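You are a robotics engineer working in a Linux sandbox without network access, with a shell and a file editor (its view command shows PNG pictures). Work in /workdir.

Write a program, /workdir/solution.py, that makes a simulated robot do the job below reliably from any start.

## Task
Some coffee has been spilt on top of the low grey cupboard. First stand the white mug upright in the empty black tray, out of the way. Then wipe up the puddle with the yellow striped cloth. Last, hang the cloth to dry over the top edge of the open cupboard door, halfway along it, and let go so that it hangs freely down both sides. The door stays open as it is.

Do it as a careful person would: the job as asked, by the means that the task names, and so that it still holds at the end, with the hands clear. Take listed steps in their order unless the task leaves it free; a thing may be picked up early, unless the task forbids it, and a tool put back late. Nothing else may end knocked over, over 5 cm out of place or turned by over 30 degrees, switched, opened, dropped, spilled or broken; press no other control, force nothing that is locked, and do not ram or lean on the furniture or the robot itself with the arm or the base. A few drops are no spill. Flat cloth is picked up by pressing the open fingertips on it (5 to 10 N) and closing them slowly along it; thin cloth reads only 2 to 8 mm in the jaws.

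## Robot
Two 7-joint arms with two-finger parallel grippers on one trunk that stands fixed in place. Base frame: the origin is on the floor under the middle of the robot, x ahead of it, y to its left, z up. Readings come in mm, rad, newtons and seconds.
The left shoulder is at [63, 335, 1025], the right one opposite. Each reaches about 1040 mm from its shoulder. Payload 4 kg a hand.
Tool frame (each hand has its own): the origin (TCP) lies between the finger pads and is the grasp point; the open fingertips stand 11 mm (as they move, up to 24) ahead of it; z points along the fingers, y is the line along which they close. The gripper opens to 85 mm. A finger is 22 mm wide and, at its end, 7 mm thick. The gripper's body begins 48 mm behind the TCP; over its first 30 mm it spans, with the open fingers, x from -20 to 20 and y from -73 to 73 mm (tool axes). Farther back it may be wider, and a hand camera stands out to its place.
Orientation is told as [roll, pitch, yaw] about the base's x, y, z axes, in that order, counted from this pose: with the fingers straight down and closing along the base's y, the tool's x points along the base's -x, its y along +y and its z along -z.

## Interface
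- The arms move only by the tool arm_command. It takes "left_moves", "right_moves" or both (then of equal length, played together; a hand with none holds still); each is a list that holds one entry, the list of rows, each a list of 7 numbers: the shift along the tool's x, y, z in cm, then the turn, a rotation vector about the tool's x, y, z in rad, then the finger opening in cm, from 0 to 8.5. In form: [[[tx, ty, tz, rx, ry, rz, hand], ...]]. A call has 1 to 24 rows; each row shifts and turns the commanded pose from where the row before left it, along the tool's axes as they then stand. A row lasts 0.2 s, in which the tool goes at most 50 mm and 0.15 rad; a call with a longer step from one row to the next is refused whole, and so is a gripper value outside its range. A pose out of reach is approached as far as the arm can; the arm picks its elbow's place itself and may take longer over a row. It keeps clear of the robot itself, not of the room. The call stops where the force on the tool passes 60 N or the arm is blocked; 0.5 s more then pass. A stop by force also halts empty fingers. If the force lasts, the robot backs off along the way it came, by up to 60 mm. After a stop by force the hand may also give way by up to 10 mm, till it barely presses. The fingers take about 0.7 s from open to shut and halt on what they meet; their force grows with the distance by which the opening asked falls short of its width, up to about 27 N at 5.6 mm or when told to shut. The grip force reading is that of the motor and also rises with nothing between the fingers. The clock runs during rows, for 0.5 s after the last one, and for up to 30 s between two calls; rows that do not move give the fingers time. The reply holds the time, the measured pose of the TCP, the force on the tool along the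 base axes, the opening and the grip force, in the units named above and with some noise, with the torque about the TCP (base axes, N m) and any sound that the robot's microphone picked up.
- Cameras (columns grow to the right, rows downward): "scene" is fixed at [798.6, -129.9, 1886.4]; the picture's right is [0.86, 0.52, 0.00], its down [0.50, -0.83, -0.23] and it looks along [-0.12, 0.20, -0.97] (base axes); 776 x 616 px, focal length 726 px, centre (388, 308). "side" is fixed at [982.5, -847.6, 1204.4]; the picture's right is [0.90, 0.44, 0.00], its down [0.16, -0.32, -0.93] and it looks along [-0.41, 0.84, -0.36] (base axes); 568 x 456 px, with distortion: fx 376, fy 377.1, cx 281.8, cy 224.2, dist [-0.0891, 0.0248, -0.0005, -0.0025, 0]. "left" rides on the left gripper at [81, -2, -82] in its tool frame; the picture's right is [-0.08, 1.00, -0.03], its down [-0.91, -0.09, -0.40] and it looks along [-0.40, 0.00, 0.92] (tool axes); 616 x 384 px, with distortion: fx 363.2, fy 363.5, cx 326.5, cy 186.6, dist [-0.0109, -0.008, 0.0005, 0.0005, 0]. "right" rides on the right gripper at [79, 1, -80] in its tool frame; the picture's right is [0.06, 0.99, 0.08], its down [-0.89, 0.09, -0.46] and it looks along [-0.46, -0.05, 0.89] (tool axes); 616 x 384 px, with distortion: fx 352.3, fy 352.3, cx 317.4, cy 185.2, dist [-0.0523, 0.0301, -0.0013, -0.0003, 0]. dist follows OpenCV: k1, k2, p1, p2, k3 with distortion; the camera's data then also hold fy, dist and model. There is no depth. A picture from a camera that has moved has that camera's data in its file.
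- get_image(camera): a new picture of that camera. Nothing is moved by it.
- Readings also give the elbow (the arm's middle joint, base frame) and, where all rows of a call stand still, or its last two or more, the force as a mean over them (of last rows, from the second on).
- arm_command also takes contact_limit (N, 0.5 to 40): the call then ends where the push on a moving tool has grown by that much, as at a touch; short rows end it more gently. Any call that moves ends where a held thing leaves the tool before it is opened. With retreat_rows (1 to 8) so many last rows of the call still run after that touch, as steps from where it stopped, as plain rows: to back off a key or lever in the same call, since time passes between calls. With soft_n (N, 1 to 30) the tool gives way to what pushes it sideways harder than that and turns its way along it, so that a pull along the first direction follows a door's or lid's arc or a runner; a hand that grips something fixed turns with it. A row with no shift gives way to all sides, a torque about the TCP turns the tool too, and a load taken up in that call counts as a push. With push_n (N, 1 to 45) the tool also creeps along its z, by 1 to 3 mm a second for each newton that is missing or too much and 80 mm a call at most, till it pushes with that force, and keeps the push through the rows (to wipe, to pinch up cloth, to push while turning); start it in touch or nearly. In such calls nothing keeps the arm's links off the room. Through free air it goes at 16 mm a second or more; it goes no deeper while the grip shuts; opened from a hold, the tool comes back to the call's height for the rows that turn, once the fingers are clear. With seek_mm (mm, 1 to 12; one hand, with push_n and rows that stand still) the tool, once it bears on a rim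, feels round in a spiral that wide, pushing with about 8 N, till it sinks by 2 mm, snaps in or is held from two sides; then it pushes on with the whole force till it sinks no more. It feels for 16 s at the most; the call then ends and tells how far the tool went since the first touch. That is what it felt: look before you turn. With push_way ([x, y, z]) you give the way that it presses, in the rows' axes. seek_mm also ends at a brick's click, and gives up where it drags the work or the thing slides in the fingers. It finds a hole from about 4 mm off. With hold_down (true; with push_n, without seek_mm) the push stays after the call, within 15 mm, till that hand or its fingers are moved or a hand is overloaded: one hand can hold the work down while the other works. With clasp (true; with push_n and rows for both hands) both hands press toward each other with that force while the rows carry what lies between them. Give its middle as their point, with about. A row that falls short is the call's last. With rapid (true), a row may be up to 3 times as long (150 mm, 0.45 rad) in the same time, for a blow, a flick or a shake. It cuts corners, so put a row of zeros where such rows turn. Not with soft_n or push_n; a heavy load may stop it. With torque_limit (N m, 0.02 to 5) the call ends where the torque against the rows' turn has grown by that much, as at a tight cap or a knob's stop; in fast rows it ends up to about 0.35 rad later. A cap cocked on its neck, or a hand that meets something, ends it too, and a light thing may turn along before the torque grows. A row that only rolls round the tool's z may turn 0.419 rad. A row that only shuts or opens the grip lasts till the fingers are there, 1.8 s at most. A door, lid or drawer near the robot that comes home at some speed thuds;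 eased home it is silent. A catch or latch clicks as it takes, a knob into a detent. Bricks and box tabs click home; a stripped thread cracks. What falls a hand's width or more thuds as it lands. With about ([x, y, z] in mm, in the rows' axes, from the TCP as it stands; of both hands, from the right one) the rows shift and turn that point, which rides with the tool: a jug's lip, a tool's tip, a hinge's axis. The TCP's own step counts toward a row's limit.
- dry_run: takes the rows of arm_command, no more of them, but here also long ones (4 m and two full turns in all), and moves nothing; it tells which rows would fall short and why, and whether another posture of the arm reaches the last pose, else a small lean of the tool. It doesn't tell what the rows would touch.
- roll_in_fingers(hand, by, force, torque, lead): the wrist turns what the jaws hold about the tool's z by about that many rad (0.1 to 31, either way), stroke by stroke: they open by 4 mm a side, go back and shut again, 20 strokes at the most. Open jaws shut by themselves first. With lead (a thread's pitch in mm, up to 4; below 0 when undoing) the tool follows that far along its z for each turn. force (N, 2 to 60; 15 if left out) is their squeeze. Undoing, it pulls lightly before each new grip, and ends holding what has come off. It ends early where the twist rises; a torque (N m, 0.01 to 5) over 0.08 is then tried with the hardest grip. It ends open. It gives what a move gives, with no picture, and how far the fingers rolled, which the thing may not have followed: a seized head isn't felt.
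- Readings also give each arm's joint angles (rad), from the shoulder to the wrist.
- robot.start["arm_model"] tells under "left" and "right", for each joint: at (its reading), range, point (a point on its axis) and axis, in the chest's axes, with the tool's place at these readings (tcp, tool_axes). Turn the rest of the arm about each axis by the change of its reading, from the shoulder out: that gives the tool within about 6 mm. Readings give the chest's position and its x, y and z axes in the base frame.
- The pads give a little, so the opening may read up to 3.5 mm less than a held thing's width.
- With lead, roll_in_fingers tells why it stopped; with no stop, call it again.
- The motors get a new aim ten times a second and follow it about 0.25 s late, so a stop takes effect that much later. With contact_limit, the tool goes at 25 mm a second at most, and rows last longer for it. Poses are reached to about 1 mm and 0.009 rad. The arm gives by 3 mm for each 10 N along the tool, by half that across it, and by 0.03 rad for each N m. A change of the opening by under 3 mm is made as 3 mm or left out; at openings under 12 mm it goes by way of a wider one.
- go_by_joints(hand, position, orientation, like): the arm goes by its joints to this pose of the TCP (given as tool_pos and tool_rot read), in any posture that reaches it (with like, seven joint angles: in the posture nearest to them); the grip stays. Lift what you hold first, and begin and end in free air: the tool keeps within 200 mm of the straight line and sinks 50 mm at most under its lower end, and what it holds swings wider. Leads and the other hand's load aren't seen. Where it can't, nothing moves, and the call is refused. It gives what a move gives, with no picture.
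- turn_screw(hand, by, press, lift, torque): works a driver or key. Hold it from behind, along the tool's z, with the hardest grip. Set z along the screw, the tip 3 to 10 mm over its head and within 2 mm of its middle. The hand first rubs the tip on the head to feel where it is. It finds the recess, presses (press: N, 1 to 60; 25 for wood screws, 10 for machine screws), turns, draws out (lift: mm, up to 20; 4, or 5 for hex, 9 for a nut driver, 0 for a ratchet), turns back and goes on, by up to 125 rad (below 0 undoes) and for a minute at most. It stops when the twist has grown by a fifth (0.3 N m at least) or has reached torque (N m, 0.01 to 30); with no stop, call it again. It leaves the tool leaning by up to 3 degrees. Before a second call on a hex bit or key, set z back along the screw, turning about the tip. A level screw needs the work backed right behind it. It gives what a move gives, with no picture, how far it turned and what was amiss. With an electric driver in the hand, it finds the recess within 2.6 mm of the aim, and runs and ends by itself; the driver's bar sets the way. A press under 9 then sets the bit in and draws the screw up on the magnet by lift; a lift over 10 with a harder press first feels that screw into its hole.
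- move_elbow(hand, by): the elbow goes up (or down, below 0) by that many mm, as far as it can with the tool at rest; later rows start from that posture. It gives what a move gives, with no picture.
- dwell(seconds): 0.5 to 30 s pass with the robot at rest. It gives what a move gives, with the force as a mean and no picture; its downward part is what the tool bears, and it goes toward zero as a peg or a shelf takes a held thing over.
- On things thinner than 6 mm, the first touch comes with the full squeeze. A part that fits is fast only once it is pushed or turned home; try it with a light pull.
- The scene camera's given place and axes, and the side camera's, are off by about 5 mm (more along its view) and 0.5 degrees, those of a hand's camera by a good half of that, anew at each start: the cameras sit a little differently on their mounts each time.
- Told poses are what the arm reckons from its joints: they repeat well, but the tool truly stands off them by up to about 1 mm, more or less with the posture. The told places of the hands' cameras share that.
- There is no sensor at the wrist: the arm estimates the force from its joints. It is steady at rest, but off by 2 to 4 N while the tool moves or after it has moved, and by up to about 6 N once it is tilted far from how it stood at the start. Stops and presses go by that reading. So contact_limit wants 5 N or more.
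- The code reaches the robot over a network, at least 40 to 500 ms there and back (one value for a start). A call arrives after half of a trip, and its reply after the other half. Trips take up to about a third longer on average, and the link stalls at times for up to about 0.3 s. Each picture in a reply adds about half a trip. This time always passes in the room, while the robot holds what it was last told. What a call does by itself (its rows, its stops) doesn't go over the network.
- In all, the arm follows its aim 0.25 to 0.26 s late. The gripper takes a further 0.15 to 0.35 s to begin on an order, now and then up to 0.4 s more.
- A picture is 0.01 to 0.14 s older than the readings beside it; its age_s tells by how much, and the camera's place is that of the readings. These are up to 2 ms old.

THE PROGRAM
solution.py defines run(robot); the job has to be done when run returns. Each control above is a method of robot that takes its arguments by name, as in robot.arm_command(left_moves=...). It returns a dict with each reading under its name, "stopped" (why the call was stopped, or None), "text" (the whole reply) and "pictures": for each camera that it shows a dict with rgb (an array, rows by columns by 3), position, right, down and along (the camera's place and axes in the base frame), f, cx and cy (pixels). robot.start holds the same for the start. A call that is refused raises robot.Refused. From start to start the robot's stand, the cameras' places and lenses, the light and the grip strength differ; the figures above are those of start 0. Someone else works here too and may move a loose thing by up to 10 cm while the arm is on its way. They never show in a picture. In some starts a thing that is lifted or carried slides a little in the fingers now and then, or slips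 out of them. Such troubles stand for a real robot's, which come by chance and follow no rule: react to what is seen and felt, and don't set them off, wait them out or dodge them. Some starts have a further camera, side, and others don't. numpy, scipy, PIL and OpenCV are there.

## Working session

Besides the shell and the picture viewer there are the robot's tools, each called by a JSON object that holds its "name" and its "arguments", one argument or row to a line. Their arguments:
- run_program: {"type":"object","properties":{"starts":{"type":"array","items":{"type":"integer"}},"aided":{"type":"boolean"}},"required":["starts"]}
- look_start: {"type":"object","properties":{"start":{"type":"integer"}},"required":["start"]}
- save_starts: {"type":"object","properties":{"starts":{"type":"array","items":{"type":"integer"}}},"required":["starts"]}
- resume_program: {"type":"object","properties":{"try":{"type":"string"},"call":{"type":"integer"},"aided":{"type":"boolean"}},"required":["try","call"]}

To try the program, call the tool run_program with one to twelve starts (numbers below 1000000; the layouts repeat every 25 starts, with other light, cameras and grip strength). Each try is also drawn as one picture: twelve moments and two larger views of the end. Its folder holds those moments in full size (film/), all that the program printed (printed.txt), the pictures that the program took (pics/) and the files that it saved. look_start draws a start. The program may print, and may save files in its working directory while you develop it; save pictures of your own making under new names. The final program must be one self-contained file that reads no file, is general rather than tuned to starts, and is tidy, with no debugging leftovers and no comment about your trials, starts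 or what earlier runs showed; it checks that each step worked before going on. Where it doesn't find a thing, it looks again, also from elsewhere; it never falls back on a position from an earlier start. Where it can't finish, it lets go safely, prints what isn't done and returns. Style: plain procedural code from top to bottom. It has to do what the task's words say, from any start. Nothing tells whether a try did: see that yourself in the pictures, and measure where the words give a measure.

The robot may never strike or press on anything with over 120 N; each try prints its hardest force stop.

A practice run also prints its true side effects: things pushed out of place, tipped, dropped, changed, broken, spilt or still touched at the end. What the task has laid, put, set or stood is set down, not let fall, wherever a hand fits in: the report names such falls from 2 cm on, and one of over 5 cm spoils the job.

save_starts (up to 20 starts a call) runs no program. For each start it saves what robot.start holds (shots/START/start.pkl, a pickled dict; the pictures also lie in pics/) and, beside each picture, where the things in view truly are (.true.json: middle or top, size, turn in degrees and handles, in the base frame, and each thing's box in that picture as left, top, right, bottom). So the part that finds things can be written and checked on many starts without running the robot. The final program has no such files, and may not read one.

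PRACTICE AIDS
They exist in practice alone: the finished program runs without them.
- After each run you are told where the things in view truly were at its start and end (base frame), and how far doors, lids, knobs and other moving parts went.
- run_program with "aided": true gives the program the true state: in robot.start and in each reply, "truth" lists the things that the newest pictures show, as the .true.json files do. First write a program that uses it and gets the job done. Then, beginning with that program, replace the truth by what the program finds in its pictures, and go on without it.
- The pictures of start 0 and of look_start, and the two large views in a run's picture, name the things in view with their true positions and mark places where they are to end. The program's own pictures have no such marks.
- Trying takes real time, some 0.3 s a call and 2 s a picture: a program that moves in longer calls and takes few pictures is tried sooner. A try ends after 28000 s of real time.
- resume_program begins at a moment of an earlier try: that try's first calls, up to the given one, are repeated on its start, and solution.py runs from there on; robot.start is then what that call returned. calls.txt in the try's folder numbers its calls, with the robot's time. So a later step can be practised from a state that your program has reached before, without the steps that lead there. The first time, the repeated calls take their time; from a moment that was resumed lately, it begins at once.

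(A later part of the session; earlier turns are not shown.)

View /workdir/tmp/m3.png

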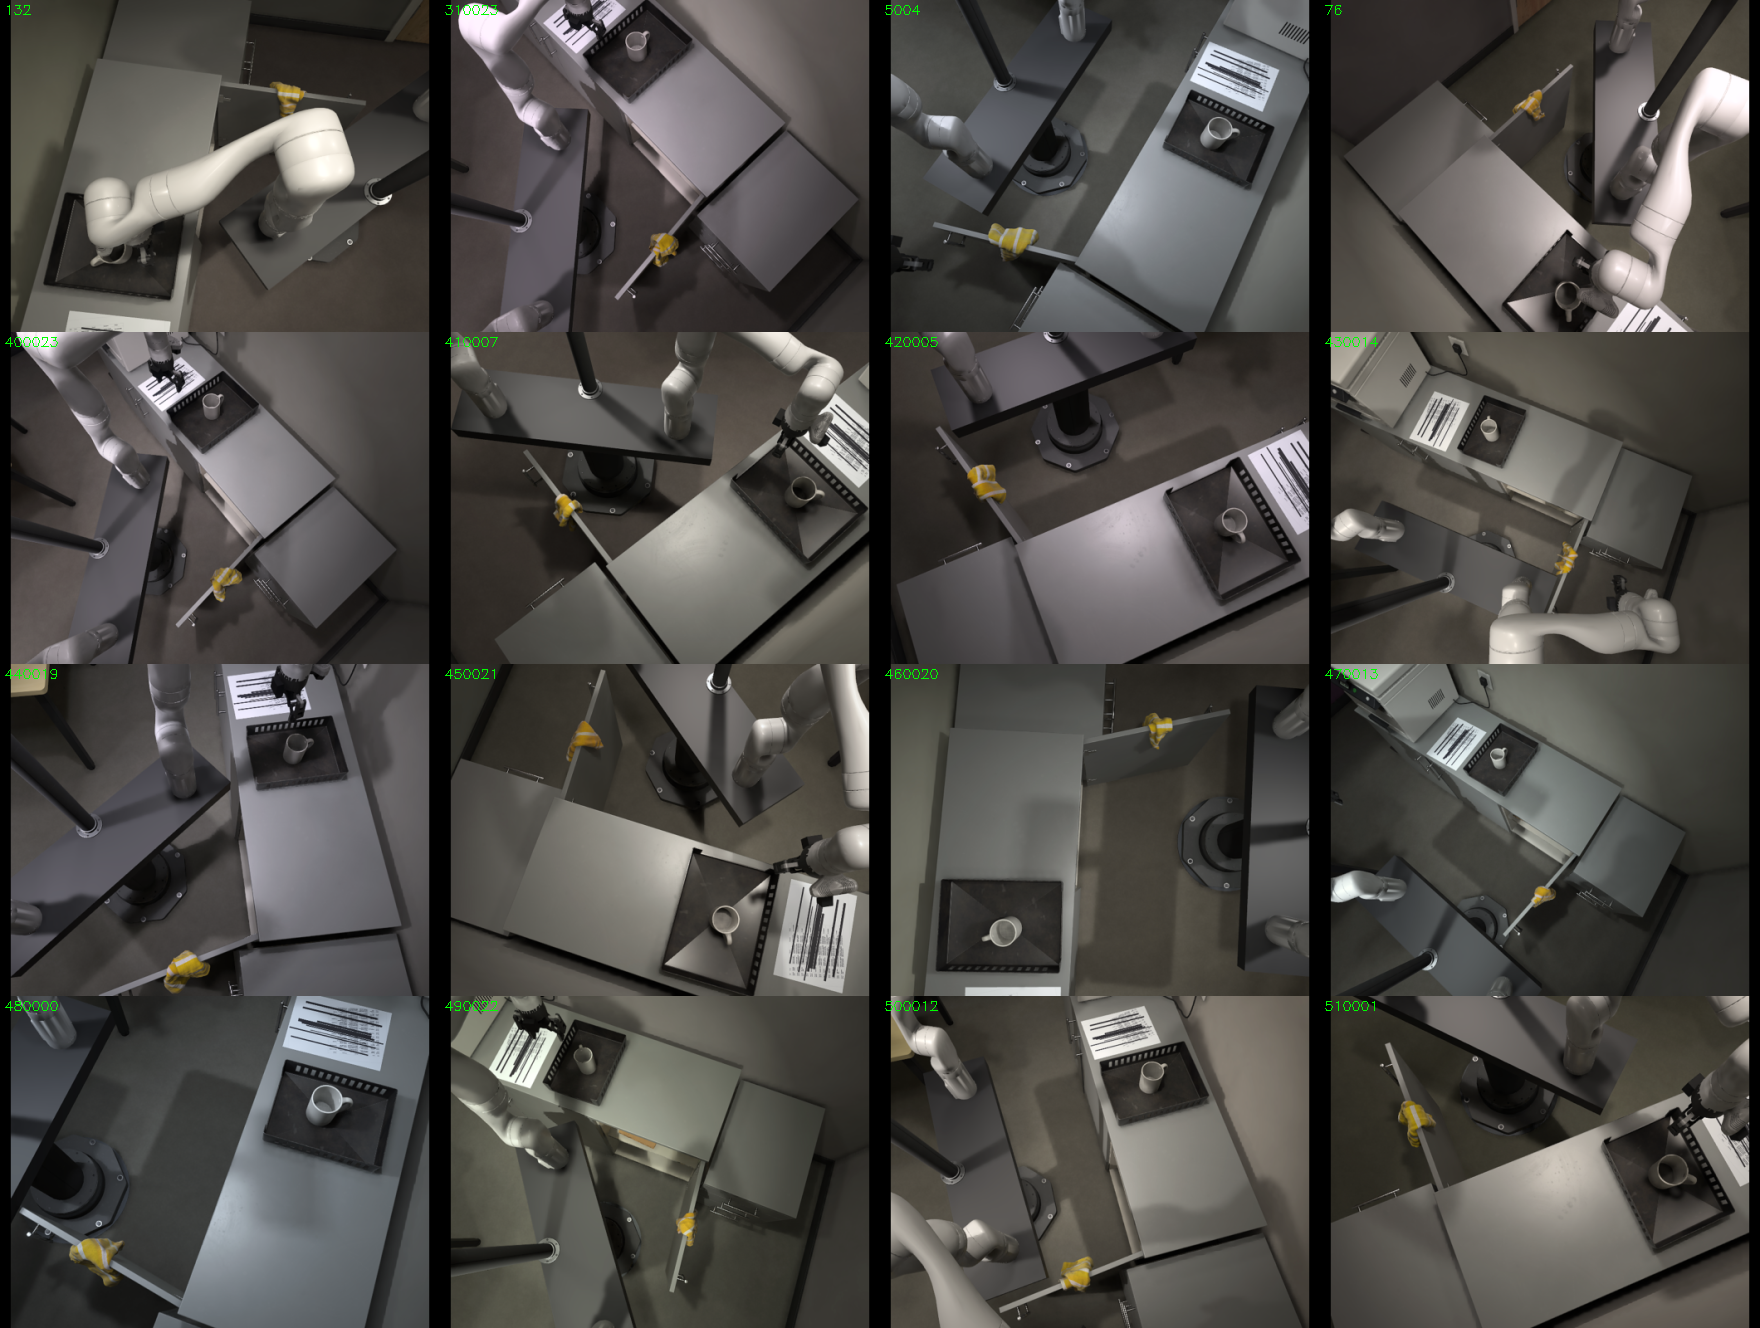

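View /workdir/tmp/m2.png

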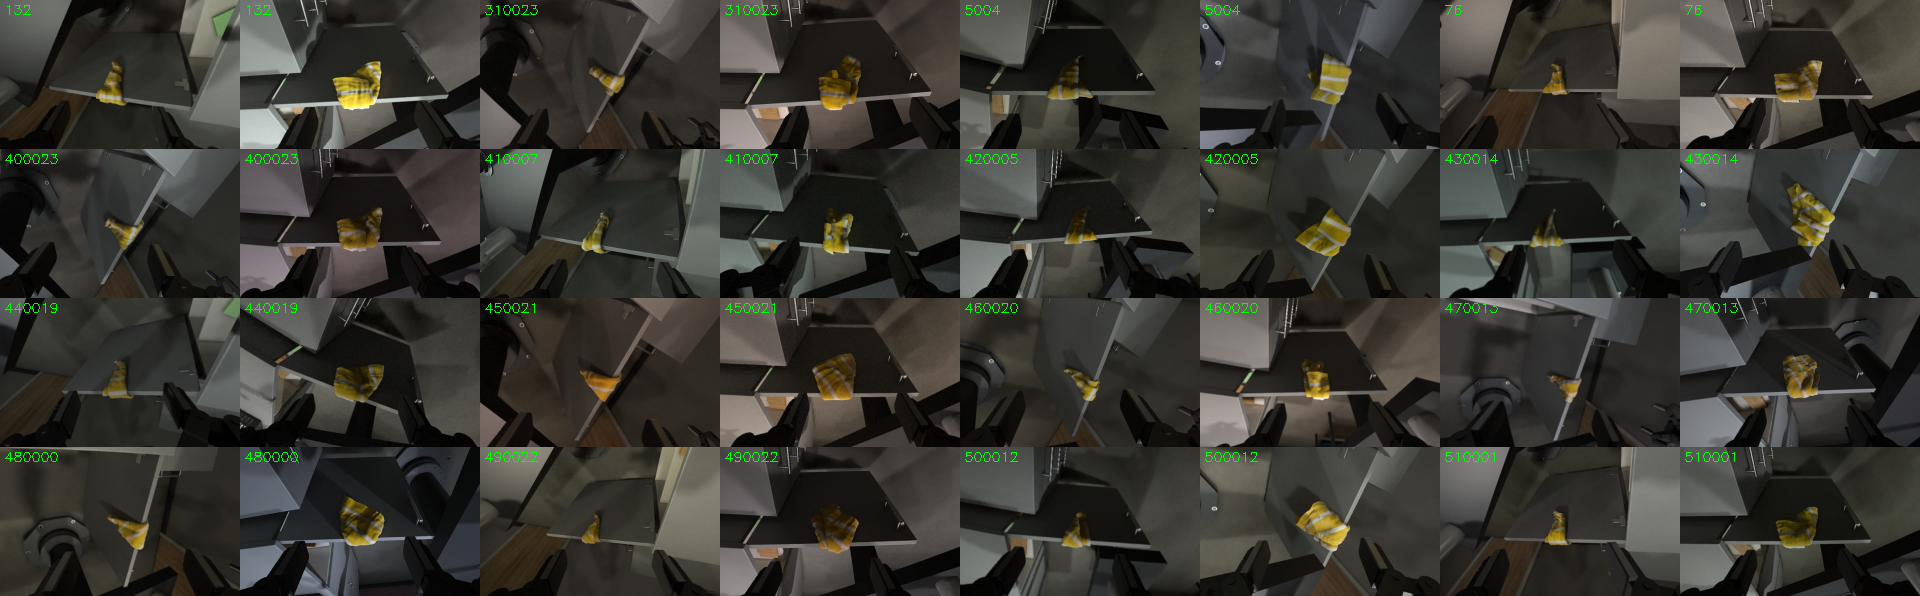

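```bash
cd /workdir && python3 -c "
from mont import mont
import glob
ps=[f for f in sorted(glob.glob('runs/056_start440019/pics/*.png')) if '/000_' not in f][2:11]
mont(ps,'tmp/m1.png',3,460,[p[-12:] for p in ps])
"; head -38 runs/056_start440019/calls.txt | tr '\n' ';'; cmp solution.py runs/056_start440019/solution.py && echo same
```

```text
1 7.6 s go_by_joints;2 14.8 s go_by_joints;3 14.8 s get_image;4 16.7 s go_by_joints;5 16.7 s get_image;6 20.2 s go_by_joints;7 20.3 s get_image;8 26.2 s arm_command;9 29.6 s go_by_joints;10 29.7 s get_image;11 31.0 s arm_command;12 31.1 s get_image;13 32.6 s arm_command;14 32.7 s get_image;15 33.6 s arm_command;16 33.7 s get_image;17 35.0 s arm_command;18 35.1 s get_image;19 36.3 s arm_command;20 39.3 s arm_command;21 40.1 s arm_command;22 41.9 s arm_command;23 41.9 s get_image;24 44.7 s arm_command;25 46.8 s arm_command;26 47.8 s arm_command;27 49.8 s arm_command;28 52.7 s arm_command;29 55.5 s arm_command;30 59.5 s arm_command;31 61.6 s arm_command;32 64.0 s arm_command;33 65.8 s arm_command;34 68.9 s go_by_joints;35 69.0 s get_image;36 73.4 s go_by_joints;37 73.5 s get_image;38 80.0 s go_by_joints;same
```

View /workdir/tmp/m1.png

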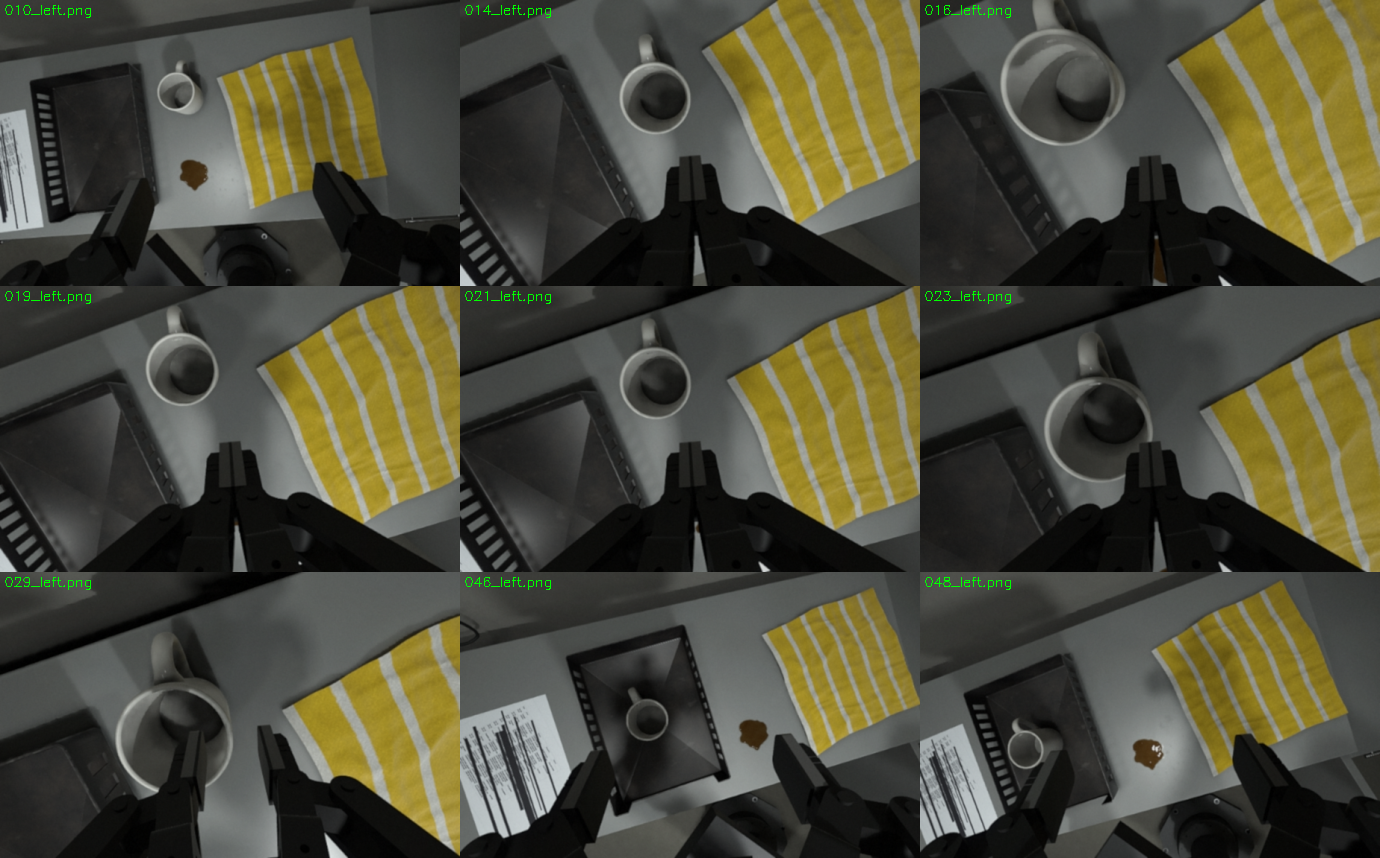

